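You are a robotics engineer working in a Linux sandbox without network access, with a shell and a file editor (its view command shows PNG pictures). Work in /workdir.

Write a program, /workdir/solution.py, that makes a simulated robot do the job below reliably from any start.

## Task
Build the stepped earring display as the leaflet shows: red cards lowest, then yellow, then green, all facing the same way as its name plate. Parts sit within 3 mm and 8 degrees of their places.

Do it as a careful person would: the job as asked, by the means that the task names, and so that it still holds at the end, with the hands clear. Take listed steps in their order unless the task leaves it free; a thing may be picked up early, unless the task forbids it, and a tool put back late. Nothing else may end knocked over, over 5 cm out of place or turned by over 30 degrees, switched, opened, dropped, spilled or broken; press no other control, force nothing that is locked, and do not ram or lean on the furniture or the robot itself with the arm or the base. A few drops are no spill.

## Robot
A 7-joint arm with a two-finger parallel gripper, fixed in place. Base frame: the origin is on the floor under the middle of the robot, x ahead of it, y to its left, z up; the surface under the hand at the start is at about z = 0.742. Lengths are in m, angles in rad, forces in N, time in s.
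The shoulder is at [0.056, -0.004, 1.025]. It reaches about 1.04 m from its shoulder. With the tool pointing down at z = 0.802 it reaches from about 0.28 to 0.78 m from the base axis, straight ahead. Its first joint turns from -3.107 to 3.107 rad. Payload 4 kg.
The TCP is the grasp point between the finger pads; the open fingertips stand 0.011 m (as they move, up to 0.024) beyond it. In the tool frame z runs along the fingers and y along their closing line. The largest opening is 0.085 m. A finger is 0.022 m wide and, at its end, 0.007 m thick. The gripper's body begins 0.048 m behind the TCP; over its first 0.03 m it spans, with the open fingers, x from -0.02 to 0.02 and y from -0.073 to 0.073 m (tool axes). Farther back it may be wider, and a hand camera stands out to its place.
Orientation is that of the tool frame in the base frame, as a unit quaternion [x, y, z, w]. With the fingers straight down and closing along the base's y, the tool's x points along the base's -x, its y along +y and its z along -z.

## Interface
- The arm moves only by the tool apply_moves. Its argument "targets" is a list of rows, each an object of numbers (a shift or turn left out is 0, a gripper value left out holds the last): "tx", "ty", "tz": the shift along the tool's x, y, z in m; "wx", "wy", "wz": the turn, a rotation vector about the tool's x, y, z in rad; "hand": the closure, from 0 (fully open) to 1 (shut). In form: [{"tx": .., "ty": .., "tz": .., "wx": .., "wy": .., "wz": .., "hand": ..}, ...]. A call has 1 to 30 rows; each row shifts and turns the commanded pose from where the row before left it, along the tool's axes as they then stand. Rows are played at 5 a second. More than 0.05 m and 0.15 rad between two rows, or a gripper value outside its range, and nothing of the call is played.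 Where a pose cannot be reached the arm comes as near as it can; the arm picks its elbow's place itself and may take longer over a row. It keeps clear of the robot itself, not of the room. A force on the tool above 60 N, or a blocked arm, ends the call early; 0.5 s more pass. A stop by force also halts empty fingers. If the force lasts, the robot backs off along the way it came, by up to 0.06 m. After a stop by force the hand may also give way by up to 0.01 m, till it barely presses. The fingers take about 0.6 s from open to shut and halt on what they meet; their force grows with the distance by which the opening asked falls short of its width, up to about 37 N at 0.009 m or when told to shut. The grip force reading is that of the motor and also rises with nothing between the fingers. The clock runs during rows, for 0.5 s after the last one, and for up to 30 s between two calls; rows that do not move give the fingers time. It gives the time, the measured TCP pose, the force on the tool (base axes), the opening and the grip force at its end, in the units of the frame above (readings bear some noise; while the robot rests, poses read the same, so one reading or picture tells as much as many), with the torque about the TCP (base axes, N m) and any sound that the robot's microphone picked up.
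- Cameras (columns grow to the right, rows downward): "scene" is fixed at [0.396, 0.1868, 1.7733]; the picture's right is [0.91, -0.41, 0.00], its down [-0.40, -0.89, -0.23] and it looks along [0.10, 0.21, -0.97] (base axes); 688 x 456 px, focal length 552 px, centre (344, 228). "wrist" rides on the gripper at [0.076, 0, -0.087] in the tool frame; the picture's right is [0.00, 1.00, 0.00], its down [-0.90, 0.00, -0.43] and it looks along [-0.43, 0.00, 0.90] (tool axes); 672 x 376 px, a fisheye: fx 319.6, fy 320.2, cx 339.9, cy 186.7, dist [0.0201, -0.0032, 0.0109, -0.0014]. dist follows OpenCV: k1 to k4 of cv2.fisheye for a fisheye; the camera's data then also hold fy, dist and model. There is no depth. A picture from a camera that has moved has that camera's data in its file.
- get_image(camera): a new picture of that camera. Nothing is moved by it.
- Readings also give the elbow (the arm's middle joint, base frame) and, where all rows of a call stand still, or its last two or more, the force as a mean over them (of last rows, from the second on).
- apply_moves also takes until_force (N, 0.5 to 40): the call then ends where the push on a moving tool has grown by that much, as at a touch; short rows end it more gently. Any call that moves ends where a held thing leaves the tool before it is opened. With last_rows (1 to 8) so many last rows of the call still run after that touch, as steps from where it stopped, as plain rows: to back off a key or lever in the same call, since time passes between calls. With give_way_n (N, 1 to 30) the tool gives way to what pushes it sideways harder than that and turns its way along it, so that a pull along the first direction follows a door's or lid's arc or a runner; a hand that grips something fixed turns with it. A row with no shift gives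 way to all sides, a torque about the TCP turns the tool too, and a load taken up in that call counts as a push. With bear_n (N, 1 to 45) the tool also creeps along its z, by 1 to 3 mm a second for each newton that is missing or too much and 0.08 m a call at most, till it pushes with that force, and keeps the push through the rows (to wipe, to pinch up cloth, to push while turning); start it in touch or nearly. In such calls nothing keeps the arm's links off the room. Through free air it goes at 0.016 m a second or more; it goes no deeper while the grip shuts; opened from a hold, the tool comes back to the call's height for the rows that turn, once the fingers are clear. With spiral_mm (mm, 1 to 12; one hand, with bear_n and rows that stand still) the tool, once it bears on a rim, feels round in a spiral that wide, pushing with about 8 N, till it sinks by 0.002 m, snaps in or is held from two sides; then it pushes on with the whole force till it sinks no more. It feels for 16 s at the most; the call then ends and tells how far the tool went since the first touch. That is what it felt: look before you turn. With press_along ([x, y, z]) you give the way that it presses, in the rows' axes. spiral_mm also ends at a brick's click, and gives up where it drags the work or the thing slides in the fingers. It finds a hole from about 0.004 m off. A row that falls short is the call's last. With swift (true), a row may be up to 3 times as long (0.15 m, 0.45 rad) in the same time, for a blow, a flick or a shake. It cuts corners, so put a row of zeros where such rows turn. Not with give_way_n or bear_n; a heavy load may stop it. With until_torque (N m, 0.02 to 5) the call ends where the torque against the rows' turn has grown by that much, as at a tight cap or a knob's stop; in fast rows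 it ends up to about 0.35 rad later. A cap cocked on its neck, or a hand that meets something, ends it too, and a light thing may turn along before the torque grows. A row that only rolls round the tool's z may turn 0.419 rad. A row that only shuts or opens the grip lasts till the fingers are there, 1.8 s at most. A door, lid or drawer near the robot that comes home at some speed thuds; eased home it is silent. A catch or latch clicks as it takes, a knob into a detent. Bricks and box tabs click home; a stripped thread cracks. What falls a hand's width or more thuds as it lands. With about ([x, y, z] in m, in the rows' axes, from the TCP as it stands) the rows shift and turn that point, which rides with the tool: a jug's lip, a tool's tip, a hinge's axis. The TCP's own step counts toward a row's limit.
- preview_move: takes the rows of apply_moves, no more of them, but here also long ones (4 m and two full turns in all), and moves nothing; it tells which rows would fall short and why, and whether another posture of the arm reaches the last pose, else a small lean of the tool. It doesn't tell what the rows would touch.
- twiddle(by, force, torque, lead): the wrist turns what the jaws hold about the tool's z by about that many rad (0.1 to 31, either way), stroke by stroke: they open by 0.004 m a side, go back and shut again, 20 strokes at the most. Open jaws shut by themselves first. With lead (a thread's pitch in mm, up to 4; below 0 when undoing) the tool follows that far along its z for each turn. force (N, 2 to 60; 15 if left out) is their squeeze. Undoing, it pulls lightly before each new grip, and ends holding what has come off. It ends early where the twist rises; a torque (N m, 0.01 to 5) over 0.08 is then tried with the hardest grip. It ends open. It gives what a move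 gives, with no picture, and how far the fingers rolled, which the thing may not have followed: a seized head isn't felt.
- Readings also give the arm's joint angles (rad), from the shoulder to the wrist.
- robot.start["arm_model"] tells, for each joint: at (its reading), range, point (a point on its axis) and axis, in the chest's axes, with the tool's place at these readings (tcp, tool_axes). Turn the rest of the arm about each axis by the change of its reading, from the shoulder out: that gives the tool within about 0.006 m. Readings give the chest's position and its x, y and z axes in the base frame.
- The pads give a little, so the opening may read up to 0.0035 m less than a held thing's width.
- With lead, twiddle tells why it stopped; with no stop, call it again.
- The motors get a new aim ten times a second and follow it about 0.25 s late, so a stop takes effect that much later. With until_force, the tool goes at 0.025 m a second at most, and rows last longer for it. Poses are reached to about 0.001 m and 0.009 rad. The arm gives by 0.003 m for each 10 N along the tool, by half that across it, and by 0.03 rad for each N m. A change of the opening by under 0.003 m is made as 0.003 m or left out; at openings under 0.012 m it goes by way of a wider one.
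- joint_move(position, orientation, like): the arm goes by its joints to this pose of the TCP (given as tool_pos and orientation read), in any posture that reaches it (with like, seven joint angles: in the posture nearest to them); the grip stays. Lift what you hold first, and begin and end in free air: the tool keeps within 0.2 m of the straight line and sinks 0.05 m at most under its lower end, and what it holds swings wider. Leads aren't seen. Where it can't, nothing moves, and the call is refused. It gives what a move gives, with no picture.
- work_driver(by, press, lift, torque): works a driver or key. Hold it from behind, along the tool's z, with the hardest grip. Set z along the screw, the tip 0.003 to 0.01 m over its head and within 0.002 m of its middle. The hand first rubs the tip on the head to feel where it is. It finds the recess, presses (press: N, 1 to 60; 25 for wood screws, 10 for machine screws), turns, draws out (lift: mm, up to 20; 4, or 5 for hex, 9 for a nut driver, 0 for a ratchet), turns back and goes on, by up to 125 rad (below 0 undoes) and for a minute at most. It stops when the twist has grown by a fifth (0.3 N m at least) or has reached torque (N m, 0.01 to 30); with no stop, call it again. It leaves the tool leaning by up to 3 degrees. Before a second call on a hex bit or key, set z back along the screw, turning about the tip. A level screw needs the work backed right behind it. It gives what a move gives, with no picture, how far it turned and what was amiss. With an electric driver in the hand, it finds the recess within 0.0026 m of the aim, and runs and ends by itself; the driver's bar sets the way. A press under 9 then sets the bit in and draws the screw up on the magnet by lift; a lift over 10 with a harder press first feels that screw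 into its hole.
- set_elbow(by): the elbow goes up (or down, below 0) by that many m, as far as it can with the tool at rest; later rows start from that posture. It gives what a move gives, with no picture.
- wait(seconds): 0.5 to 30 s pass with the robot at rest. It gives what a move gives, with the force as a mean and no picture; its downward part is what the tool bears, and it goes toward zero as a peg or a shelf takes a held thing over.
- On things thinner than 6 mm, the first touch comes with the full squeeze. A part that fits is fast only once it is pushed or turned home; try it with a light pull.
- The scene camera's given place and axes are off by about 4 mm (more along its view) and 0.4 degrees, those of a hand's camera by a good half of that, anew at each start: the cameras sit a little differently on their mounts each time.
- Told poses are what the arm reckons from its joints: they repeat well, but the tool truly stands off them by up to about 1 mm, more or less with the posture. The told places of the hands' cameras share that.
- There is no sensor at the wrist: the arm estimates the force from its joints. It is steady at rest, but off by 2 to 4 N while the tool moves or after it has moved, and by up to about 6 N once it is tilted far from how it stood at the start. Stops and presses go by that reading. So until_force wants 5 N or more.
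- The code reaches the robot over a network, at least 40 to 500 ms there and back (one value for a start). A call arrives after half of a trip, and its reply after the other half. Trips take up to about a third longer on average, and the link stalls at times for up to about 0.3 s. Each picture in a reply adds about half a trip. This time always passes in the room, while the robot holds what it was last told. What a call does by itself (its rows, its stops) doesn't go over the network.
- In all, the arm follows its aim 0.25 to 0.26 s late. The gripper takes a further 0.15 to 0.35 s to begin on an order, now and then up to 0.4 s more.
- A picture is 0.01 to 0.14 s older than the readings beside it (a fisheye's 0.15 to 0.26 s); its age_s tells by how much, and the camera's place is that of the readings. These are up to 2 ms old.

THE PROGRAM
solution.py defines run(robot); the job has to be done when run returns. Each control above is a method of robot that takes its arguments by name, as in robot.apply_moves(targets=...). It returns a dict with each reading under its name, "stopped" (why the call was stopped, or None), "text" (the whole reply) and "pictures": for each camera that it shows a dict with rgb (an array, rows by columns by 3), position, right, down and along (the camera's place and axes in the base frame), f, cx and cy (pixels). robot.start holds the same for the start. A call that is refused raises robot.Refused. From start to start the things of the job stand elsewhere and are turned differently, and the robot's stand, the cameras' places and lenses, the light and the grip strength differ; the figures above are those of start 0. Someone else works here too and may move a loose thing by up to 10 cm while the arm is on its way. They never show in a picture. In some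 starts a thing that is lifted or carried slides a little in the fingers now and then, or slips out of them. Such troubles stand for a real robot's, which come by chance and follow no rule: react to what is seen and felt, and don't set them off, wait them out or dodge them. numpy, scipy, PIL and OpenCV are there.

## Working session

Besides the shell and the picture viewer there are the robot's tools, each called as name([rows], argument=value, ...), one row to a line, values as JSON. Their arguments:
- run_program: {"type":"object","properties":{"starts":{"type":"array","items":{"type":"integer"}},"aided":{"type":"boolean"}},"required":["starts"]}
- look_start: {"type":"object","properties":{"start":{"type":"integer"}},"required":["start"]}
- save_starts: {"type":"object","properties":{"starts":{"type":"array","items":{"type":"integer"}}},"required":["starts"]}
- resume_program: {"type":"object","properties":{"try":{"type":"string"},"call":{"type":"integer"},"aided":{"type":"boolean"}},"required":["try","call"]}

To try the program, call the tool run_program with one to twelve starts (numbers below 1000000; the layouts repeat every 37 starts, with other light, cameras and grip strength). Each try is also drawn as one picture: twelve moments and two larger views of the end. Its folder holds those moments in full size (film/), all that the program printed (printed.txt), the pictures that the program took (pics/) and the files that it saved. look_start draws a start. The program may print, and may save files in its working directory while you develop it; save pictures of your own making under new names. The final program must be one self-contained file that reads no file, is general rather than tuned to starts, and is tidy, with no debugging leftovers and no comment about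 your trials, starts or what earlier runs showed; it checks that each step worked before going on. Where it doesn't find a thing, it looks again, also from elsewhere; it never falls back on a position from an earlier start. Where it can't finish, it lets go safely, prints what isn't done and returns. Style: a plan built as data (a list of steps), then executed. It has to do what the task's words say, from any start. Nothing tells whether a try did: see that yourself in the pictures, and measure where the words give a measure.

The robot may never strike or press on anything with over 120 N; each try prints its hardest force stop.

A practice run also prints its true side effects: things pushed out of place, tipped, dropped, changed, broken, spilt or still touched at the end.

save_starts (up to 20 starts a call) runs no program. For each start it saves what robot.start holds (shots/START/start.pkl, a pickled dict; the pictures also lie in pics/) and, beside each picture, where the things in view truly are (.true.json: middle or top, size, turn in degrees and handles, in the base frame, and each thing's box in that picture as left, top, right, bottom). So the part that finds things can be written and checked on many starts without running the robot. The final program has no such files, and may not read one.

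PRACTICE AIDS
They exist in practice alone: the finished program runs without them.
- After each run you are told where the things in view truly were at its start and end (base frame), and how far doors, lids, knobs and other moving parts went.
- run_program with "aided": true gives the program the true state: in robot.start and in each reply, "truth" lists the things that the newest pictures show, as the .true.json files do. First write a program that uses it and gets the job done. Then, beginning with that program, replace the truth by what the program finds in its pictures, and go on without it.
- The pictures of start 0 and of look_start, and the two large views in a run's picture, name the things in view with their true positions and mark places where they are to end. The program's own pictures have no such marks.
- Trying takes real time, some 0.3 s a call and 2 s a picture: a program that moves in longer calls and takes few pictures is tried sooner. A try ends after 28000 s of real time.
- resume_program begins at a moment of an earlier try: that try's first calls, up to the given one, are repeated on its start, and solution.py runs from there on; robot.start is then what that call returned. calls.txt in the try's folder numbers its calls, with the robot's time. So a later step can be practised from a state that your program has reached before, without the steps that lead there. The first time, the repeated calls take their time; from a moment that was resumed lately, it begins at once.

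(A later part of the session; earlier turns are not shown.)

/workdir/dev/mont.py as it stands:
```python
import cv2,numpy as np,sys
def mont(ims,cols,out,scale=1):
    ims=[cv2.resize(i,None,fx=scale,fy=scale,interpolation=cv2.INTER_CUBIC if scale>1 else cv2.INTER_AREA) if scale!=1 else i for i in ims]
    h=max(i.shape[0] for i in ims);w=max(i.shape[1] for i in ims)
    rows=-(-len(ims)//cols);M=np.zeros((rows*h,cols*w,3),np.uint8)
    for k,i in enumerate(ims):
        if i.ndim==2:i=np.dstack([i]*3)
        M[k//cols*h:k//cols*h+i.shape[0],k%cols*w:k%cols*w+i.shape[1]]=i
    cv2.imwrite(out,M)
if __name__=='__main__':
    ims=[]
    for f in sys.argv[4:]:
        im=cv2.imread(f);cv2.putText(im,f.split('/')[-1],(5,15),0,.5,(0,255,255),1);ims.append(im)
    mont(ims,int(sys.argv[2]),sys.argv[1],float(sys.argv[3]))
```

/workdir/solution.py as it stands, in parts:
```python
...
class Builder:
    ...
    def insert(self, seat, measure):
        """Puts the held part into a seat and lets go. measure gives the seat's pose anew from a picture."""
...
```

run_program(starts=[350,353,356,359,362,365,368,371,374,377,380,383])

```text
start 350: the program ran to its end; ended at 759 s after 400 calls; force stops 0; side effects: none; picture: runs/067_start350/film.png
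truly, at the start (base frame, m): display base middle [0.415, 0.48, 0.757], turned -40.0 degrees; short post middle [0.473, 0.199, 0.764], turned 57.0 degrees; short post middle [0.58, 0.281, 0.764], turned -128.0 degrees; tall post middle [0.68, 0.352, 0.779], turned -174.0 degrees; tall post middle [0.438, 0.124, 0.779], turned 7.0 degrees; card rail middle [0.247, 0.278, 0.75], turned -41.0 degrees; card rail middle [0.286, 0.328, 0.75], turned -42.0 degrees; card rail middle [0.374, 0.347, 0.75], turned -37.0 degrees; red earring card middle [0.141, 0.557, 0.777], turned -37.0 degrees; red earring card middle [0.129, 0.416, 0.777], turned -37.0 degrees; red earring card middle [0.238, 0.559, 0.777], turned -37.0 degrees; yellow earring card middle [0.069, 0.462, 0.777], turned -37.0 degrees; yellow earring card middle [0.202, 0.511, 0.777], turned -37.0 degrees; yellow earring card middle [0.214, 0.653, 0.777], turned -37.0 degrees; green earring card middle [0.105, 0.509, 0.777], turned -37.0 degrees; green earring card middle [0.178, 0.605, 0.777], turned -37.0 degrees
truly, at the end (base frame, m): display base middle [0.415, 0.48, 0.757], turned -40.0 degrees; short post middle [0.335, 0.548, 0.78], turned 138.0 degrees; short post middle [0.496, 0.413, 0.78], turned 147.0 degrees; tall post middle [0.531, 0.456, 0.795], turned 11.0 degrees; tall post middle [0.369, 0.59, 0.795], turned -33.0 degrees; card rail middle [0.45, 0.523, 0.826], turned 141.0 degrees; card rail middle [0.416, 0.481, 0.796], turned 140.0 degrees; card rail middle [0.38, 0.439, 0.766], turned -40.0 degrees; red earring card middle [0.333, 0.478, 0.793], turned -40.0 degrees; red earring card middle [0.427, 0.398, 0.793], turned -40.0 degrees; red earring card middle [0.38, 0.439, 0.793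], turned -39.0 degrees; yellow earring card middle [0.463, 0.44, 0.823], turned -40.0 degrees; yellow earring card middle [0.416, 0.482, 0.823], turned -40.0 degrees; yellow earring card middle [0.368, 0.521, 0.823], turned -40.0 degrees; green earring card middle [0.402, 0.563, 0.853], turned -39.0 degrees; green earring card middle [0.45, 0.523, 0.853], turned -39.0 degrees
The display is built.

start 353: the program ran to its end; ended at 1151 s after 453 calls; force stops 0; side effects: none; picture: runs/067_start353/film.png
truly, at the start (base frame, m): display base middle [0.467, 0.413, 0.757], turned 130.0 degrees; short post middle [0.544, 0.124, 0.764], turned -155.0 degrees; short post middle [0.601, 0.223, 0.764], turned -32.0 degrees; tall post middle [0.55, 0.26, 0.779], turned 159.0 degrees; tall post middle [0.429, 0.058, 0.779], turned -140.0 degrees; card rail middle [0.261, 0.219, 0.75], turned -47.0 degrees; card rail middle [0.317, 0.255, 0.75], turned -52.0 degrees; card rail middle [0.342, 0.345, 0.75], turned 136.0 degrees; red earring card middle [0.208, 0.55, 0.777], turned -51.0 degrees; red earring card middle [0.161, 0.415, 0.777], turned -51.0 degrees; red earring card middle [0.302, 0.528, 0.777], turned -51.0 degrees; yellow earring card middle [0.114, 0.475, 0.777], turned -51.0 degrees; yellow earring card middle [0.255, 0.49, 0.777], turned -51.0 degrees; yellow earring card middle [0.302, 0.624, 0.777], turned -51.0 degrees; green earring card middle [0.161, 0.512, 0.777], turned -51.0 degrees; green earring card middle [0.255, 0.587, 0.777], turned -51.0 degrees
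truly, at the end (base frame, m): display base middle [0.467, 0.413, 0.757], turned 130.0 degrees; short post middle [0.534, 0.332, 0.78], turned 110.0 degrees; short post middle [0.4, 0.494, 0.78], turned 23.0 degrees; tall post middle [0.492, 0.298, 0.795], turned -72.0 degrees; tall post middle [0.358, 0.458, 0.795], turned -10.0 degrees; card rail middle [0.425, 0.378, 0.826], turned -50.0 degrees; card rail middle [0.468, 0.413, 0.796], turned -50.0 degrees; card rail middle [0.509, 0.448, 0.766], turned -50.0 degrees; red earring card middle [0.469, 0.497, 0.793], turned 130.0 degrees; red earring card middle [0.548, 0.401, 0.793], turned 130.0 degrees; red earring card middle [0.509, 0.449, 0.793], turned 130.0 degrees; yellow earring card middle [0.468, 0.414, 0.823], turned 130.0 degrees; yellow earring card middle [0.508, 0.365, 0.823], turned 130.0 degrees; yellow earring card middle [0.428, 0.461, 0.823], turned 130.0 degrees; green earring card middle [0.425, 0.379, 0.853], turned 130.0 degrees; green earring card middle [0.385, 0.427, 0.853], turned 130.0 degrees
The display is built.

start 356: the program ran to its end; ended at 1103 s after 556 calls; force stops 0; side effects: none; picture: runs/067_start356/film.png
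truly, at the start (base frame, m): display base middle [0.438, 0.434, 0.746], turned -41.0 degrees; short post middle [0.46, 0.237, 0.753], turned -76.0 degrees; short post middle [0.648, 0.394, 0.753], turned 102.0 degrees; tall post middle [0.62, 0.134, 0.768], turned 114.0 degrees; tall post middle [0.542, 0.314, 0.768], turned -72.0 degrees; card rail middle [0.255, 0.256, 0.739], turned -44.0 degrees; card rail middle [0.315, 0.273, 0.739], turned -43.0 degrees; card rail middle [0.341, 0.361, 0.739], turned -37.0 degrees; red earring card middle [0.139, 0.561, 0.766], turned -41.0 degrees; red earring card middle [0.119, 0.421, 0.766], turned -41.0 degrees; red earring card middle [0.236, 0.557, 0.766], turned -41.0 degrees; yellow earring card middle [0.061, 0.47, 0.766], turned -41.0 degrees; yellow earring card middle [0.197, 0.512, 0.766], turned -41.0 degrees; yellow earring card middle [0.217, 0.652, 0.766], turned -41.0 degrees; green earring card middle [0.1, 0.516, 0.766], turned -41.0 degrees; green earring card middle [0.178, 0.607, 0.766], turned -41.0 degrees
truly, at the end (base frame, m): display base middle [0.438, 0.434, 0.746], turned -41.0 degrees; short post middle [0.518, 0.366, 0.769], turned -72.0 degrees; short post middle [0.359, 0.503, 0.769], turned 107.0 degrees; tall post middle [0.553, 0.408, 0.784], turned -47.0 degrees; tall post middle [0.395, 0.545, 0.784], turned -39.0 degrees; card rail middle [0.474, 0.476, 0.815], turned -41.0 degrees; card rail middle [0.438, 0.434, 0.785], turned -41.0 degrees; card rail middle [0.403, 0.393, 0.755], turned 139.0 degrees; red earring card middle [0.403, 0.393, 0.782], turned -41.0 degrees; red earring card middle [0.356, 0.433, 0.782], turned -41.0 degrees; red earring card middle [0.45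, 0.353, 0.782], turned -41.0 degrees; yellow earring card middle [0.485, 0.393, 0.812], turned -41.0 degrees; yellow earring card middle [0.391, 0.475, 0.812], turned -41.0 degrees; yellow earring card middle [0.439, 0.435, 0.812], turned -41.0 degrees; green earring card middle [0.427, 0.516, 0.842], turned -41.0 degrees; green earring card middle [0.474, 0.476, 0.842], turned -41.0 degrees
Noticed: the part has slipped out of the fingers.
Noticed: the part has slipped out of the fingers.
The display is built.

start 359: the program ran to its end; ended at 946 s after 487 calls; force stops 0; side effects: none; picture: runs/067_start359/film.png
truly, at the start (base frame, m): display base middle [0.476, 0.428, 0.751], turned -52.0 degrees; short post middle [0.615, 0.33, 0.758], turned -130.0 degrees; short post middle [0.698, 0.304, 0.758], turned 71.0 degrees; tall post middle [0.52, 0.199, 0.773], turned 88.0 degrees; tall post middle [0.751, 0.272, 0.773], turned -132.0 degrees; card rail middle [0.292, 0.254, 0.744], turned -43.0 degrees; card rail middle [0.306, 0.318, 0.744], turned -49.0 degrees; card rail middle [0.364, 0.335, 0.744], turned -45.0 degrees; red earring card middle [0.187, 0.582, 0.771], turned -45.0 degrees; red earring card middle [0.156, 0.443, 0.771], turned -45.0 degrees; red earring card middle [0.283, 0.571, 0.771], turned -45.0 degrees; yellow earring card middle [0.102, 0.497, 0.771], turned -45.0 degrees; yellow earring card middle [0.24, 0.528, 0.771], turned -45.0 degrees; yellow earring card middle [0.272, 0.667, 0.771], turned -45.0 degrees; green earring card middle [0.144, 0.54, 0.771], turned -45.0 degrees; green earring card middle [0.229, 0.624, 0.771], turned -45.0 degrees
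truly, at the end (base frame, m): display base middle [0.476, 0.428, 0.751], turned -52.0 degrees; short post middle [0.411, 0.511, 0.774], turned 178.0 degrees; short post middle [0.541, 0.345, 0.774], turned 73.0 degrees; tall post middle [0.455, 0.544, 0.789], turned 111.0 degrees; tall post middle [0.584, 0.379, 0.789], turned 176.0 degrees; card rail middle [0.519, 0.461, 0.82], turned 128.0 degrees; card rail middle [0.475, 0.428, 0.79], turned -52.0 degrees; card rail middle [0.433, 0.394, 0.76], turned 128.0 degrees; red earring card middle [0.433, 0.394, 0.787], turned -52.0 degrees; red earring card middle [0.395, 0.443, 0.787], turned -52.0 degrees; red earring card middle [0.471, 0.345, 0.787], turned -52.0 degrees; yellow earring card middle [0.475, 0.428, 0.817], turned -52.0 degrees; yellow earring card middle [0.514, 0.379, 0.817], turned -52.0 degrees; yellow earring card middle [0.437, 0.476, 0.817], turned -52.0 degrees; green earring card middle [0.48, 0.511, 0.847], turned -52.0 degrees; green earring card middle [0.557, 0.412, 0.847], turned -52.0 degrees
The display is built.

start 362: the program ran to its end; ended at 870 s after 469 calls; force stops 0; side effects: none; picture: runs/067_start362/film.png
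truly, at the start (base frame, m): display base middle [0.54, 0.39, 0.761], turned -45.0 degrees; short post middle [0.544, 0.134, 0.768], turned -70.0 degrees; short post middle [0.605, 0.105, 0.768], turned -58.0 degrees; tall post middle [0.705, 0.293, 0.783], turned 35.0 degrees; tall post middle [0.691, 0.176, 0.783], turned 168.0 degrees; card rail middle [0.363, 0.193, 0.754], turned -49.0 degrees; card rail middle [0.369, 0.283, 0.754], turned -56.0 degrees; card rail middle [0.442, 0.297, 0.754], turned -47.0 degrees; red earring card middle [0.294, 0.525, 0.781], turned -51.0 degrees; red earring card middle [0.247, 0.391, 0.781], turned -51.0 degrees; red earring card middle [0.388, 0.503, 0.781], turned -51.0 degrees; yellow earring card middle [0.2, 0.45, 0.781], turned -51.0 degrees; yellow earring card middle [0.341, 0.466, 0.781], turned -51.0 degrees; yellow earring card middle [0.387, 0.6, 0.781], turned -51.0 degrees; green earring card middle [0.247, 0.488, 0.781], turned -51.0 degrees; green earring card middle [0.34, 0.563, 0.781], turned -51.0 degrees
truly, at the end (base frame, m): display base middle [0.541, 0.39, 0.761], turned -45.0 degrees; short post middle [0.467, 0.464, 0.784], turned -9.0 degrees; short post middle [0.615, 0.316, 0.784], turned -58.0 degrees; tall post middle [0.654, 0.354, 0.799], turned 35.0 degrees; tall post middle [0.505, 0.503, 0.799], turned 123.0 degrees; card rail middle [0.58, 0.428, 0.83], turned -45.0 degrees; card rail middle [0.541, 0.389, 0.8], turned -45.0 degrees; card rail middle [0.502, 0.352, 0.77], turned -45.0 degrees; red earring card middle [0.458, 0.396, 0.797], turned -45.0 degrees; red earring card middle [0.503, 0.353, 0.797], turned -45.0 degrees; red earring card middle [0.546, 0.308, 0.797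], turned -45.0 degrees; yellow earring card middle [0.585, 0.346, 0.827], turned -45.0 degrees; yellow earring card middle [0.498, 0.433, 0.827], turned -45.0 degrees; yellow earring card middle [0.541, 0.39, 0.827], turned -45.0 degrees; green earring card middle [0.579, 0.428, 0.857], turned -45.0 degrees; green earring card middle [0.623, 0.384, 0.857], turned -45.0 degrees
The display is built.

start 365: the program ran to its end; ended at 806 s after 404 calls; force stops 0; side effects: none; picture: runs/067_start365/film.png
truly, at the start (base frame, m): display base middle [0.447, 0.406, 0.75], turned -59.0 degrees; short post middle [0.594, 0.235, 0.757], turned 127.0 degrees; short post middle [0.563, 0.176, 0.757], turned 30.0 degrees; tall post middle [0.635, 0.331, 0.772], turned 59.0 degrees; tall post middle [0.499, 0.15, 0.772], turned 5.0 degrees; card rail middle [0.283, 0.223, 0.743], turned -57.0 degrees; card rail middle [0.304, 0.299, 0.743], turned -47.0 degrees; card rail middle [0.35, 0.318, 0.743], turned -50.0 degrees; red earring card middle [0.206, 0.553, 0.77], turned -50.0 degrees; red earring card middle [0.162, 0.417, 0.77], turned -50.0 degrees; red earring card middle [0.301, 0.532, 0.77], turned -50.0 degrees; yellow earring card middle [0.114, 0.476, 0.77], turned -50.0 degrees; yellow earring card middle [0.254, 0.494, 0.77], turned -50.0 degrees; yellow earring card middle [0.298, 0.629, 0.77], turned -50.0 degrees; green earring card middle [0.16, 0.514, 0.77], turned -50.0 degrees; green earring card middle [0.252, 0.591, 0.77], turned -50.0 degrees
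truly, at the end (base frame, m): display base middle [0.448, 0.405, 0.75], turned -59.0 degrees; short post middle [0.502, 0.316, 0.773], turned 113.0 degrees; short post middle [0.394, 0.495, 0.773], turned 91.0 degrees; tall post middle [0.549, 0.344, 0.788], turned 106.0 degrees; tall post middle [0.44, 0.523, 0.788], turned 6.0 degrees; card rail middle [0.494, 0.433, 0.819], turned 121.0 degrees; card rail middle [0.448, 0.405, 0.789], turned -59.0 degrees; card rail middle [0.401, 0.377, 0.759], turned 121.0 degrees; red earring card middle [0.433, 0.324, 0.786], turned -59.0 degrees; red earring card middle [0.369, 0.43, 0.786], turned -59.0 degrees; red earring card middle [0.401, 0.377, 0.786], turned -59.0 degrees; yellow earring card middle [0.417, 0.458, 0.816], turned -59.0 degrees; yellow earring card middle [0.48, 0.352, 0.816], turned -59.0 degrees; yellow earring card middle [0.447, 0.404, 0.816], turned -59.0 degrees; green earring card middle [0.527, 0.38, 0.846], turned -59.0 degrees; green earring card middle [0.461, 0.485, 0.846], turned -59.0 degrees
The display is built.

start 368: the program ran to its end; ended at 886 s after 467 calls; force stops 0; side effects: none; picture: runs/067_start368/film.png
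truly, at the start (base frame, m): display base middle [0.556, 0.416, 0.763], turned -63.0 degrees; short post middle [0.659, 0.144, 0.77], turned 144.0 degrees; short post middle [0.535, 0.184, 0.77], turned -73.0 degrees; tall post middle [0.828, 0.281, 0.785], turned -135.0 degrees; tall post middle [0.525, 0.236, 0.785], turned -157.0 degrees; card rail middle [0.338, 0.28, 0.756], turned -47.0 degrees; card rail middle [0.372, 0.333, 0.756], turned -54.0 degrees; card rail middle [0.412, 0.378, 0.756], turned -53.0 degrees; red earring card middle [0.295, 0.602, 0.783], turned -54.0 degrees; red earring card middle [0.242, 0.471, 0.783], turned -54.0 degrees; red earring card middle [0.388, 0.576, 0.783], turned -54.0 degrees; yellow earring card middle [0.197, 0.532, 0.783], turned -54.0 degrees; yellow earring card middle [0.339, 0.541, 0.783], turned -54.0 degrees; yellow earring card middle [0.392, 0.672, 0.783], turned -54.0 degrees; green earring card middle [0.246, 0.567, 0.783], turned -54.0 degrees; green earring card middle [0.343, 0.637, 0.783], turned -54.0 degrees
truly, at the end (base frame, m): display base middle [0.539, 0.403, 0.763], turned -62.0 degrees; short post middle [0.588, 0.31, 0.786], turned 127.0 degrees; short post middle [0.491, 0.496, 0.786], turned -31.0 degrees; tall post middle [0.637, 0.335, 0.801], turned 132.0 degrees; tall post middle [0.54, 0.521, 0.801], turned 169.0 degrees; card rail middle [0.588, 0.428, 0.832], turned 118.0 degrees; card rail middle [0.539, 0.403, 0.802], turned 118.0 degrees; card rail middle [0.49, 0.377, 0.772], turned -62.0 degrees; red earring card middle [0.49, 0.376, 0.799], turned -62.0 degrees; red earring card middle [0.461, 0.432, 0.799], turned -63.0 degrees; red earring card middle [0.519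, 0.322, 0.799], turned -62.0 degrees; yellow earring card middle [0.539, 0.403, 0.829], turned -62.0 degrees; yellow earring card middle [0.511, 0.458, 0.829], turned -62.0 degrees; yellow earring card middle [0.568, 0.347, 0.829], turned -62.0 degrees; green earring card middle [0.588, 0.428, 0.859], turned -62.0 degrees; green earring card middle [0.617, 0.373, 0.859], turned -62.0 degrees
The display is built.

start 371: the program ran to its end; ended at 739 s after 405 calls; force stops 0; side effects: none; picture: runs/067_start371/film.png
truly, at the start (base frame, m): display base middle [0.507, 0.419, 0.761], turned -52.0 degrees; short post middle [0.529, 0.182, 0.768], turned 140.0 degrees; short post middle [0.464, 0.053, 0.768], turned -155.0 degrees; tall post middle [0.609, 0.069, 0.783], turned -12.0 degrees; tall post middle [0.674, 0.101, 0.783], turned 92.0 degrees; card rail middle [0.176, 0.416, 0.754], turned -56.0 degrees; card rail middle [0.373, 0.216, 0.754], turned -45.0 degrees; card rail middle [0.41, 0.29, 0.754], turned -56.0 degrees; red earring card middle [0.288, 0.568, 0.781], turned -55.0 degrees; red earring card middle [0.233, 0.437, 0.781], turned -55.0 degrees; red earring card middle [0.381, 0.54, 0.781], turned -55.0 degrees; yellow earring card middle [0.19, 0.5, 0.781], turned -55.0 degrees; yellow earring card middle [0.332, 0.506, 0.781], turned -55.0 degrees; yellow earring card middle [0.387, 0.637, 0.781], turned -55.0 degrees; green earring card middle [0.239, 0.534, 0.781], turned -55.0 degrees; green earring card middle [0.337, 0.603, 0.781], turned -55.0 degrees
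truly, at the end (base frame, m): display base middle [0.507, 0.419, 0.761], turned -52.0 degrees; short post middle [0.442, 0.502, 0.784], turned 163.0 degrees; short post middle [0.571, 0.337, 0.784], turned 109.0 degrees; tall post middle [0.484, 0.536, 0.799], turned -63.0 degrees; tall post middle [0.615, 0.37, 0.799], turned 40.0 degrees; card rail middle [0.549, 0.453, 0.83], turned -52.0 degrees; card rail middle [0.507, 0.419, 0.8], turned -52.0 degrees; card rail middle [0.463, 0.385, 0.77], turned -52.0 degrees; red earring card middle [0.463, 0.385, 0.797], turned -52.0 degrees; red earring card middle [0.425, 0.434, 0.797], turned -52.0 degrees; red earring card middle [0.503, 0.337, 0.797], turned -52.0 degrees; yellow earring card middle [0.469, 0.468, 0.827], turned -52.0 degrees; yellow earring card middle [0.507, 0.419, 0.827], turned -52.0 degrees; yellow earring card middle [0.545, 0.37, 0.827], turned -52.0 degrees; green earring card middle [0.512, 0.502, 0.857], turned -52.0 degrees; green earring card middle [0.588, 0.404, 0.857], turned -52.0 degrees
The display is built.

start 374: the program ran to its end; ended at 1028 s after 518 calls; force stops 0; side effects: none; picture: runs/067_start374/film.png
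truly, at the start (base frame, m): display base middle [0.394, 0.479, 0.759], turned -40.0 degrees; short post middle [0.527, 0.163, 0.766], turned -93.0 degrees; short post middle [0.56, 0.322, 0.766], turned -71.0 degrees; tall post middle [0.48, 0.263, 0.781], turned -15.0 degrees; tall post middle [0.457, 0.569, 0.781], turned -51.0 degrees; card rail middle [0.234, 0.293, 0.752], turned -34.0 degrees; card rail middle [0.26, 0.354, 0.752], turned -43.0 degrees; card rail middle [0.297, 0.393, 0.752], turned -39.0 degrees; red earring card middle [0.13, 0.587, 0.779], turned -40.0 degrees; red earring card middle [0.112, 0.446, 0.779], turned -40.0 degrees; red earring card middle [0.226, 0.585, 0.779], turned -40.0 degrees; yellow earring card middle [0.053, 0.495, 0.779], turned -40.0 degrees; yellow earring card middle [0.188, 0.539, 0.779], turned -40.0 degrees; yellow earring card middle [0.206, 0.68, 0.779], turned -40.0 degrees; green earring card middle [0.091, 0.541, 0.779], turned -40.0 degrees; green earring card middle [0.168, 0.634, 0.779], turned -40.0 degrees
truly, at the end (base frame, m): display base middle [0.394, 0.479, 0.759], turned -40.0 degrees; short post middle [0.314, 0.546, 0.782], turned -27.0 degrees; short post middle [0.475, 0.412, 0.782], turned -155.0 degrees; tall post middle [0.348, 0.589, 0.797], turned -52.0 degrees; tall post middle [0.51, 0.455, 0.797], turned -150.0 degrees; card rail middle [0.43, 0.522, 0.828], turned 140.0 degrees; card rail middle [0.394, 0.479, 0.798], turned -40.0 degrees; card rail middle [0.36, 0.437, 0.768], turned -40.0 degrees; red earring card middle [0.408, 0.397, 0.795], turned -40.0 degrees; red earring card middle [0.312, 0.476, 0.795], turned -40.0 degrees; red earring card middle [0.36,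 0.436, 0.795], turned -40.0 degrees; yellow earring card middle [0.347, 0.519, 0.825], turned -40.0 degrees; yellow earring card middle [0.442, 0.439, 0.825], turned -40.0 degrees; yellow earring card middle [0.394, 0.48, 0.825], turned -40.0 degrees; green earring card middle [0.429, 0.521, 0.855], turned -40.0 degrees; green earring card middle [0.477, 0.482, 0.855], turned -40.0 degrees
Noticed: the rail is not where it was.
Noticed: the fingers have met something beside the rail.
The display is built.

start 377: the program ran to its end; ended at 871 s after 478 calls; force stops 0; side effects: none; picture: runs/067_start377/film.png
truly, at the start (base frame, m): display base middle [0.519, 0.367, 0.749], turned -56.0 degrees; short post middle [0.659, 0.256, 0.756], turned 125.0 degrees; short post middle [0.737, 0.13, 0.756], turned 142.0 degrees; tall post middle [0.617, 0.009, 0.771], turned -16.0 degrees; tall post middle [0.502, 0.029, 0.771], turned 0.0 degrees; card rail middle [0.318, 0.252, 0.742], turned -47.0 degrees; card rail middle [0.396, 0.261, 0.742], turned -56.0 degrees; card rail middle [0.479, 0.221, 0.742], turned -55.0 degrees; red earring card middle [0.321, 0.532, 0.769], turned -56.0 degrees; red earring card middle [0.263, 0.402, 0.769], turned -56.0 degrees; red earring card middle [0.413, 0.501, 0.769], turned -56.0 degrees; yellow earring card middle [0.221, 0.465, 0.769], turned -56.0 degrees; yellow earring card middle [0.363, 0.468, 0.769], turned -56.0 degrees; yellow earring card middle [0.421, 0.598, 0.769], turned -56.0 degrees; green earring card middle [0.271, 0.498, 0.769], turned -56.0 degrees; green earring card middle [0.371, 0.565, 0.769], turned -56.0 degrees
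truly, at the end (base frame, m): display base middle [0.519, 0.367, 0.749], turned -56.0 degrees; short post middle [0.461, 0.454, 0.772], turned 143.0 degrees; short post middle [0.577, 0.28, 0.772], turned 41.0 degrees; tall post middle [0.622, 0.31, 0.787], turned -72.0 degrees; tall post middle [0.507, 0.485, 0.787], turned -57.0 degrees; card rail middle [0.565, 0.397, 0.818], turned 123.0 degrees; card rail middle [0.519, 0.367, 0.788], turned 123.0 degrees; card rail middle [0.474, 0.336, 0.758], turned -56.0 degrees; red earring card middle [0.474, 0.336, 0.785], turned -56.0 degrees; red earring card middle [0.438, 0.388, 0.785], turned -56.0 degrees; red earring card middle [0.508, 0.284, 0.785], turned -56.0 degrees; yellow earring card middle [0.52, 0.368, 0.815], turned -57.0 degrees; yellow earring card middle [0.553, 0.315, 0.815], turned -57.0 degrees; yellow earring card middle [0.484, 0.419, 0.815], turned -57.0 degrees; green earring card middle [0.598, 0.346, 0.845], turned -57.0 degrees; green earring card middle [0.531, 0.45, 0.845], turned -57.0 degrees
The display is built.

start 380: the program ran to its end; ended at 1012 s after 487 calls; force stops 0; side effects: none; picture: runs/067_start380/film.png
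truly, at the start (base frame, m): display base middle [0.697, 0.311, 0.755], turned -61.0 degrees; short post middle [0.828, 0.114, 0.762], turned 130.0 degrees; short post middle [0.905, 0.015, 0.762], turned -65.0 degrees; tall post middle [0.737, 0.067, 0.777], turned 174.0 degrees; tall post middle [0.686, -0.016, 0.777], turned -7.0 degrees; card rail middle [0.465, 0.191, 0.748], turned 120.0 degrees; card rail middle [0.539, 0.164, 0.748], turned -58.0 degrees; card rail middle [0.561, 0.248, 0.748], turned -60.0 degrees; red earring card middle [0.467, 0.504, 0.775], turned -59.0 degrees; red earring card middle [0.403, 0.377, 0.775], turned -59.0 degrees; red earring card middle [0.558, 0.469, 0.775], turned -59.0 degrees; yellow earring card middle [0.364, 0.442, 0.775], turned -59.0 degrees; yellow earring card middle [0.506, 0.438, 0.775], turned -59.0 degrees; yellow earring card middle [0.57, 0.565, 0.775], turned -59.0 degrees; green earring card middle [0.416, 0.473, 0.775], turned -59.0 degrees; green earring card middle [0.518, 0.535, 0.775], turned -59.0 degrees
truly, at the end (base frame, m): display base middle [0.664, 0.29, 0.755], turned -61.0 degrees; short post middle [0.614, 0.383, 0.778], turned 129.0 degrees; short post middle [0.715, 0.199, 0.778], turned 40.0 degrees; tall post middle [0.663, 0.409, 0.793], turned -173.0 degrees; tall post middle [0.764, 0.225, 0.793], turned -9.0 degrees; card rail middle [0.713, 0.317, 0.824], turned -61.0 degrees; card rail middle [0.665, 0.29, 0.794], turned 119.0 degrees; card rail middle [0.616, 0.263, 0.764], turned -61.0 degrees; red earring card middle [0.616, 0.264, 0.791], turned -61.0 degrees; red earring card middle [0.585, 0.318, 0.791], turned -61.0 degrees; red earring card middle [0.645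, 0.209, 0.791], turned -61.0 degrees; yellow earring card middle [0.635, 0.344, 0.821], turned -61.0 degrees; yellow earring card middle [0.665, 0.291, 0.821], turned -61.0 degrees; yellow earring card middle [0.695, 0.236, 0.821], turned -61.0 degrees; green earring card middle [0.714, 0.316, 0.851], turned -61.0 degrees; green earring card middle [0.744, 0.262, 0.851], turned -61.0 degrees
The display is built.

start 383: the program ran to its end; ended at 893 s after 421 calls; force stops 0; side effects: none; picture: runs/067_start383/film.png
truly, at the start (base frame, m): display base middle [0.62, 0.063, 0.765], turned -77.0 degrees; short post middle [0.6, -0.144, 0.772], turned 104.0 degrees; short post middle [0.615, -0.207, 0.772], turned 72.0 degrees; tall post middle [0.465, -0.283, 0.787], turned -47.0 degrees; tall post middle [0.768, -0.086, 0.787], turned -124.0 degrees; card rail middle [0.362, 0.081, 0.758], turned -72.0 degrees; card rail middle [0.424, 0.093, 0.758], turned -73.0 degrees; card rail middle [0.486, 0.047, 0.758], turned -75.0 degrees; red earring card middle [0.46, 0.352, 0.785], turned -75.0 degrees; red earring card middle [0.363, 0.248, 0.785], turned -75.0 degrees; red earring card middle [0.537, 0.294, 0.785], turned -75.0 degrees; yellow earring card middle [0.344, 0.321, 0.785], turned -75.0 degrees; yellow earring card middle [0.479, 0.279, 0.785], turned -75.0 degrees; yellow earring card middle [0.576, 0.383, 0.785], turned -75.0 degrees; green earring card middle [0.402, 0.337, 0.785], turned -75.0 degrees; green earring card middle [0.518, 0.368, 0.785], turned -75.0 degrees
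truly, at the end (base frame, m): display base middle [0.621, 0.063, 0.765], turned -77.0 degrees; short post middle [0.596, 0.166, 0.788], turned 89.0 degrees; short post middle [0.645, -0.039, 0.788], turned 55.0 degrees; tall post middle [0.649, 0.179, 0.803], turned -123.0 degrees; tall post middle [0.698, -0.026, 0.803], turned -66.0 degrees; card rail middle [0.674, 0.077, 0.834], turned -77.0 degrees; card rail middle [0.621, 0.064, 0.804], turned -77.0 degrees; card rail middle [0.567, 0.051, 0.774], turned 103.0 degrees; red earring card middle [0.553, 0.112, 0.801], turned -77.0 degrees; red earring card middle [0.582, -0.01, 0.801], turned -77.0 degrees; red earring card middle [0.567, 0.052, 0.801], turned -77.0 degrees; yellow earring card middle [0.621, 0.064, 0.831], turned -77.0 degrees; yellow earring card middle [0.635, 0.004, 0.831], turned -77.0 degrees; yellow earring card middle [0.607, 0.124, 0.831], turned -77.0 degrees; green earring card middle [0.66, 0.137, 0.861], turned -77.0 degrees; green earring card middle [0.69, 0.017, 0.861], turned -77.0 degrees
Noticed: the rail is not where it was.
The display is built.
```

```bash
cd /workdir; ls runs/067_start350 runs/067_start350/film; md5sum solution.py runs/067_start383/solution.py; cat > dev/endcheck.py <<'E'
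import numpy as np
# true end middles in mm: base; 2 short, 2 tall posts; 3 rails; 3 red, 3 yellow, 2 green cards
D={
350:(-40,"415 480 757 335 548 780 496 413 780 531 456 795 369 590 795 450 523 826 416 481 796 380 439 766 333 478 793 427 398 793 380 439 793 463 440 823 416 482 823 368 521 823 402 563 853 450 523 853"),
353:(130,"467 413 757 534 332 780 400 494 780 492 298 795 358 458 795 425 378 826 468 413 796 509 448 766 469 497 793 548 401 793 509 449 793 468 414 823 508 365 823 428 461 823 425 379 853 385 427 853"),
356:(-41,"438 434 746 518 366 769 359 503 769 553 408 784 395 545 784 474 476 815 438 434 785 403 393 755 403 393 782 356 433 782 450 353 782 485 393 812 391 475 812 439 435 812 427 516 842 474 476 842"),
359:(-52,"476 428 751 411 511 774 541 345 774 455 544 789 584 379 789 519 461 820 475 428 790 433 394 760 433 394 787 395 443 787 471 345 787 475 428 817 514 379 817 437 476 817 480 511 847 557 412 847"),
362:(-45,"541 390 761 467 464 784 615 316 784 654 354 799 505 503 799 580 428 830 541 389 800 502 352 770 458 396 797 503 353 797 546 308 797 585 346 827 498 433 827 541 390 827 579 428 857 623 384 857"),
365:(-59,"448 405 750 502 316 773 394 495 773 549 344 788 440 523 788 494 433 819 448 405 789 401 377 759 433 324 786 369 430 786 401 377 786 417 458 816 480 352 816 447 404 816 527 380 846 461 485 846"),
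368:(-62,"539 403 763 588 310 786 491 496 786 637 335 801 540 521 801 588 428 832 539 403 802 490 377 772 490 376 799 461 432 799 519 322 799 539 403 829 511 458 829 568 347 829 588 428 859 617 373 859"),
371:(-52,"507 419 761 442 502 784 571 337 784 484 536 799 615 370 799 549 453 830 507 419 800 463 385 770 463 385 797 425 434 797 503 337 797 469 468 827 507 419 827 545 370 827 512 502 857 588 404 857"),
374:(-40,"394 479 759 314 546 782 475 412 782 348 589 797 510 455 797 430 522 828 394 479 798 360 437 768 408 397 795 312 476 795 360 436 795 347 519 825 442 439 825 394 480 825 429 521 855 477 482 855"),
377:(-56,"519 367 749 461 454 772 577 280 772 622 310 787 507 485 787 565 397 818 519 367 788 474 336 758 474 336 785 438 388 785 508 284 785 520 368 815 553 315 815 484 419 815 598 346 845 531 450 845"),
380:(-61,"664 290 755 614 383 778 715 199 778 663 409 793 764 225 793 713 317 824 665 290 794 616 263 764 616 264 791 585 318 791 645 209 791 635 344 821 665 291 821 695 236 821 714 316 851 744 262 851"),
383:(-77,"621 63 765 596 166 788 645 -39 788 649 179 803 698 -26 803 674 77 834 621 64 804 567 51 774 553 112 801 582 -10 801 567 52 801 621 64 831 635 4 831 607 124 831 660 137 861 690 17 861")}
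import sys;sys.path.insert(0,'/workdir');sys.dont_write_bytecode=True
import solution as S
P,R,Q=S.PIN_X*1e3,S.ROW_PITCH*1e3,S.SLOT_PITCH*1e3
row=lambda y,z:[(x,y,z) for x in(-Q,0,Q)]
G=[[(-P,0,23),(P,0,23)]]*2+[[(-P,R,38),(P,R,38)]]*2+[[(0,-R,9),(0,0,39),(0,R,69)]]*3+[row(-R,36)]*3+[row(0,66)]*3+[row(R,96)]*2
for s,(a,t) in D.items():
    p=np.array(t.split(),float).reshape(-1,3);a=np.radians(a)
    q=(p[1:]-p[0])@np.array([[np.cos(a),-np.sin(a),0],[np.sin(a),np.cos(a),0],[0,0,1]])
    print(s,'worst %.1f mm'%max(np.linalg.norm(np.array(g)-x,axis=1).min() for x,g in zip(q,G)))
E
python3 dev/endcheck.py; python3 - <<'E'
import glob,os,cv2,sys
sys.path.insert(0,'/workdir/dev')
from mont import mont
ims=[]
for d in sorted(glob.glob('/workdir/runs/067_*')):
    f=sorted(glob.glob(d+'/pics/*_wrist.png'),key=lambda f:int(os.path.basename(f).split('_')[0]))[-3]
    im=cv2.imread(f)[:300,110:560].copy();cv2.putText(im,d[-3:],(5,20),0,.7,(255,0,0),2);ims.append(im)
mont(ims,4,'/workdir/pics/m1.png')
E
```

```text
runs/067_start350:
calls.txt
film
film.png
pics
printed.txt
solution.py

runs/067_start350/film:
00_0s.png
01_23s.png
02_83s.png
03_111s.png
04_146s.png
05_184s.png
06_243s.png
07_305s.png
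08_386s.png
09_477s.png
10_625s.png
11_759s.png
f23adc63a53c2467965089a94da5bd84  solution.py
f23adc63a53c2467965089a94da5bd84  runs/067_start383/solution.py
350 worst 2.2 mm
353 worst 1.9 mm
356 worst 1.8 mm
359 worst 1.2 mm
362 worst 2.1 mm
365 worst 2.7 mm
368 worst 1.8 mm
371 worst 1.7 mm
374 worst 1.9 mm
377 worst 1.5 mm
380 worst 2.0 mm
383 worst 2.5 mm
```

View /workdir/pics/m1.png

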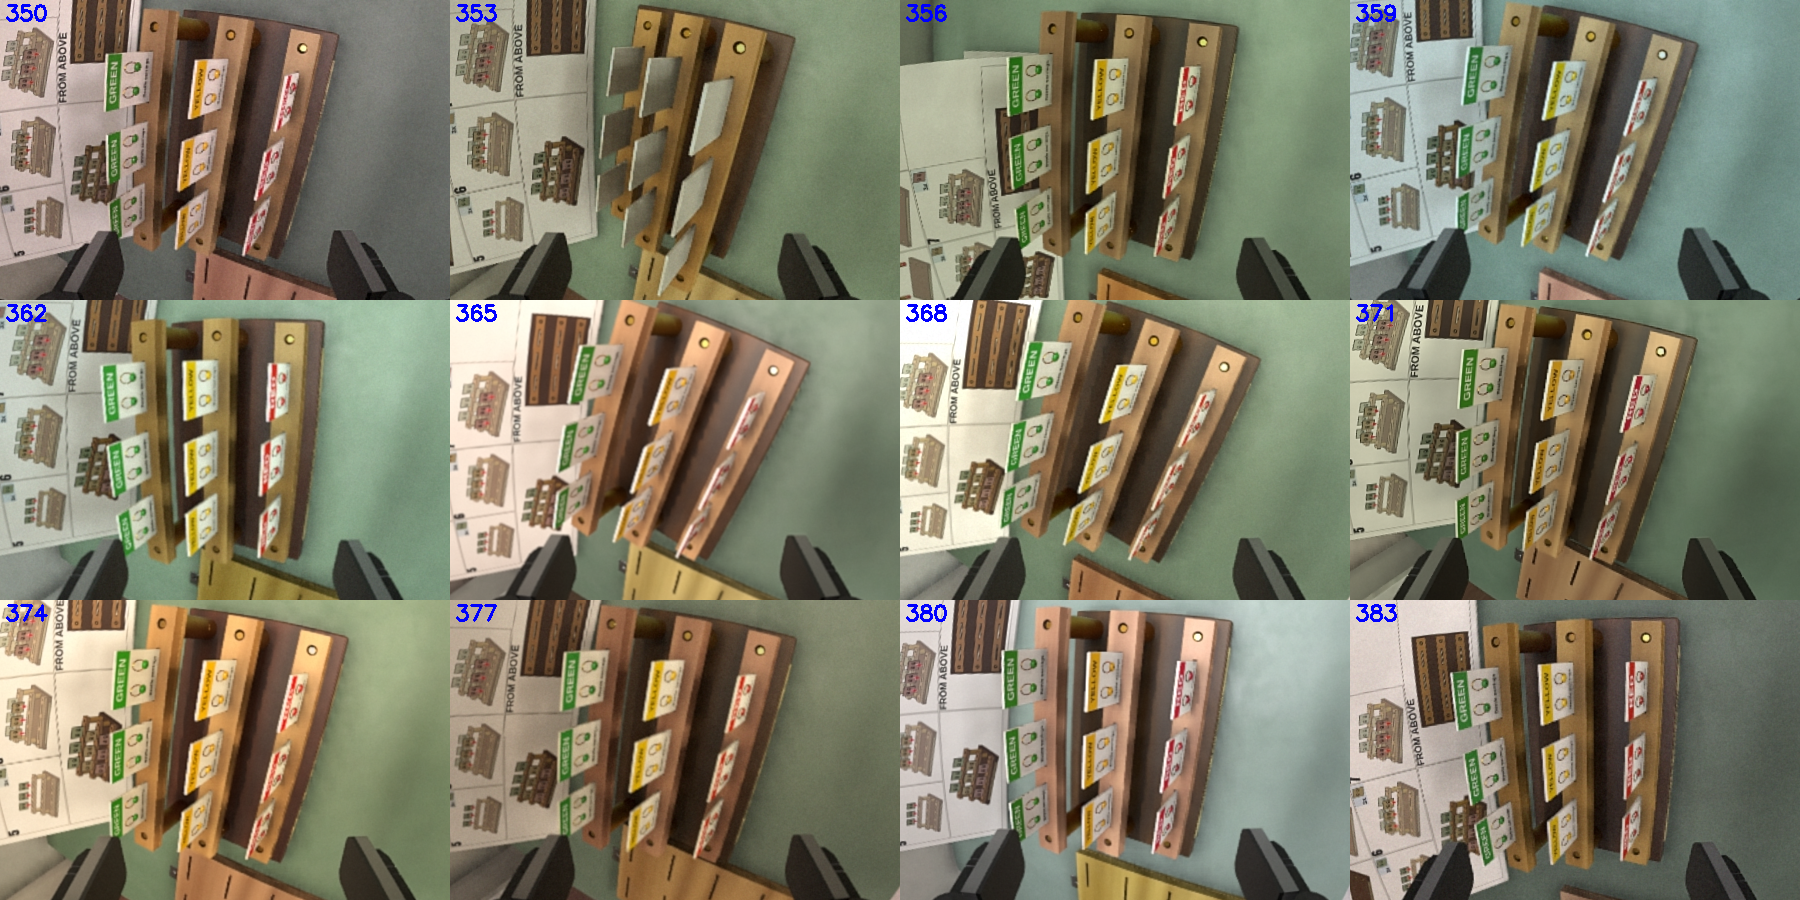

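View /workdir/runs/067_start356/film.png

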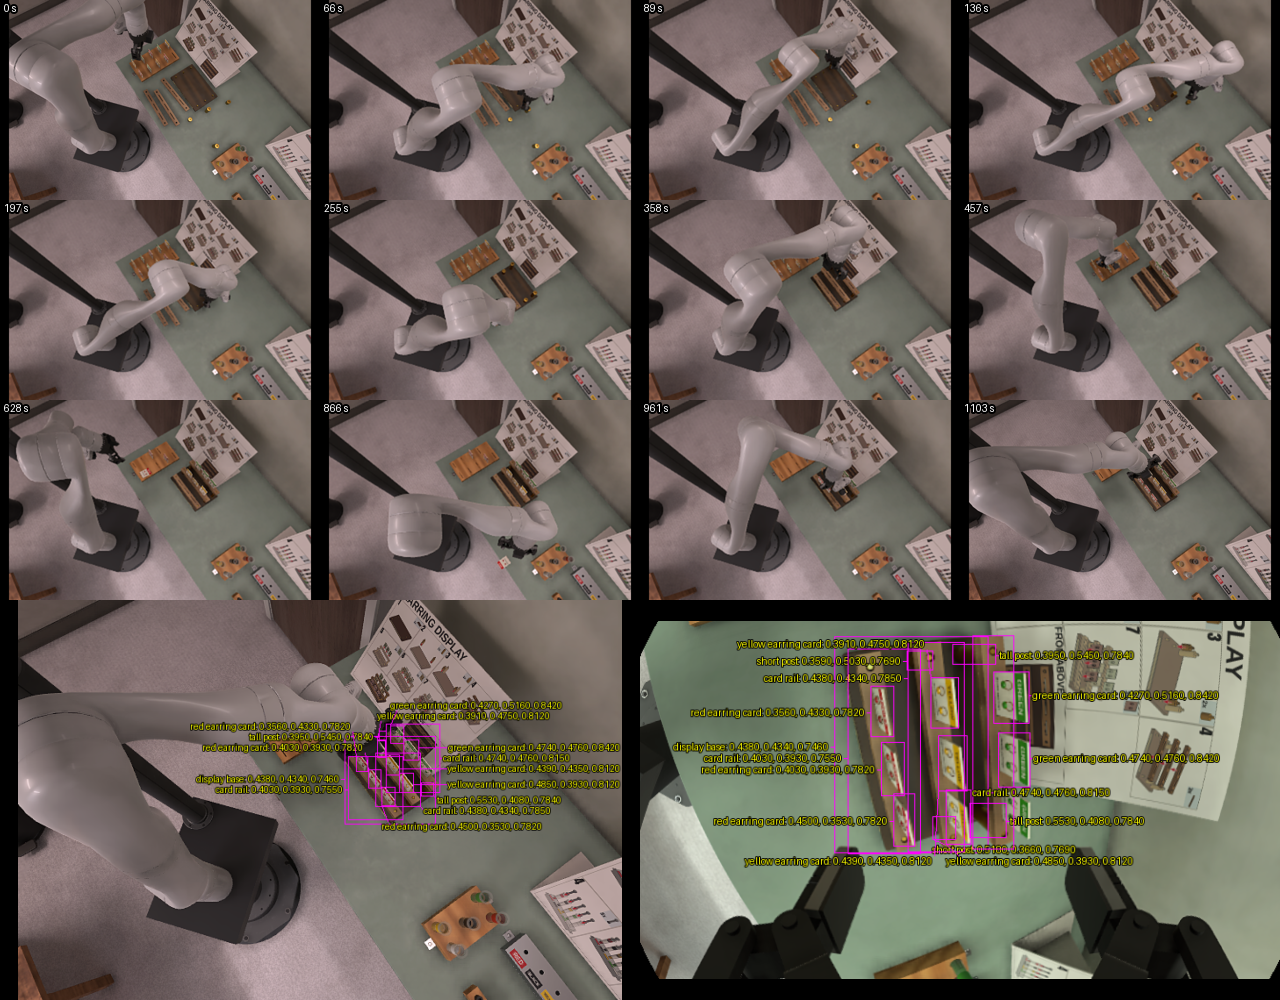

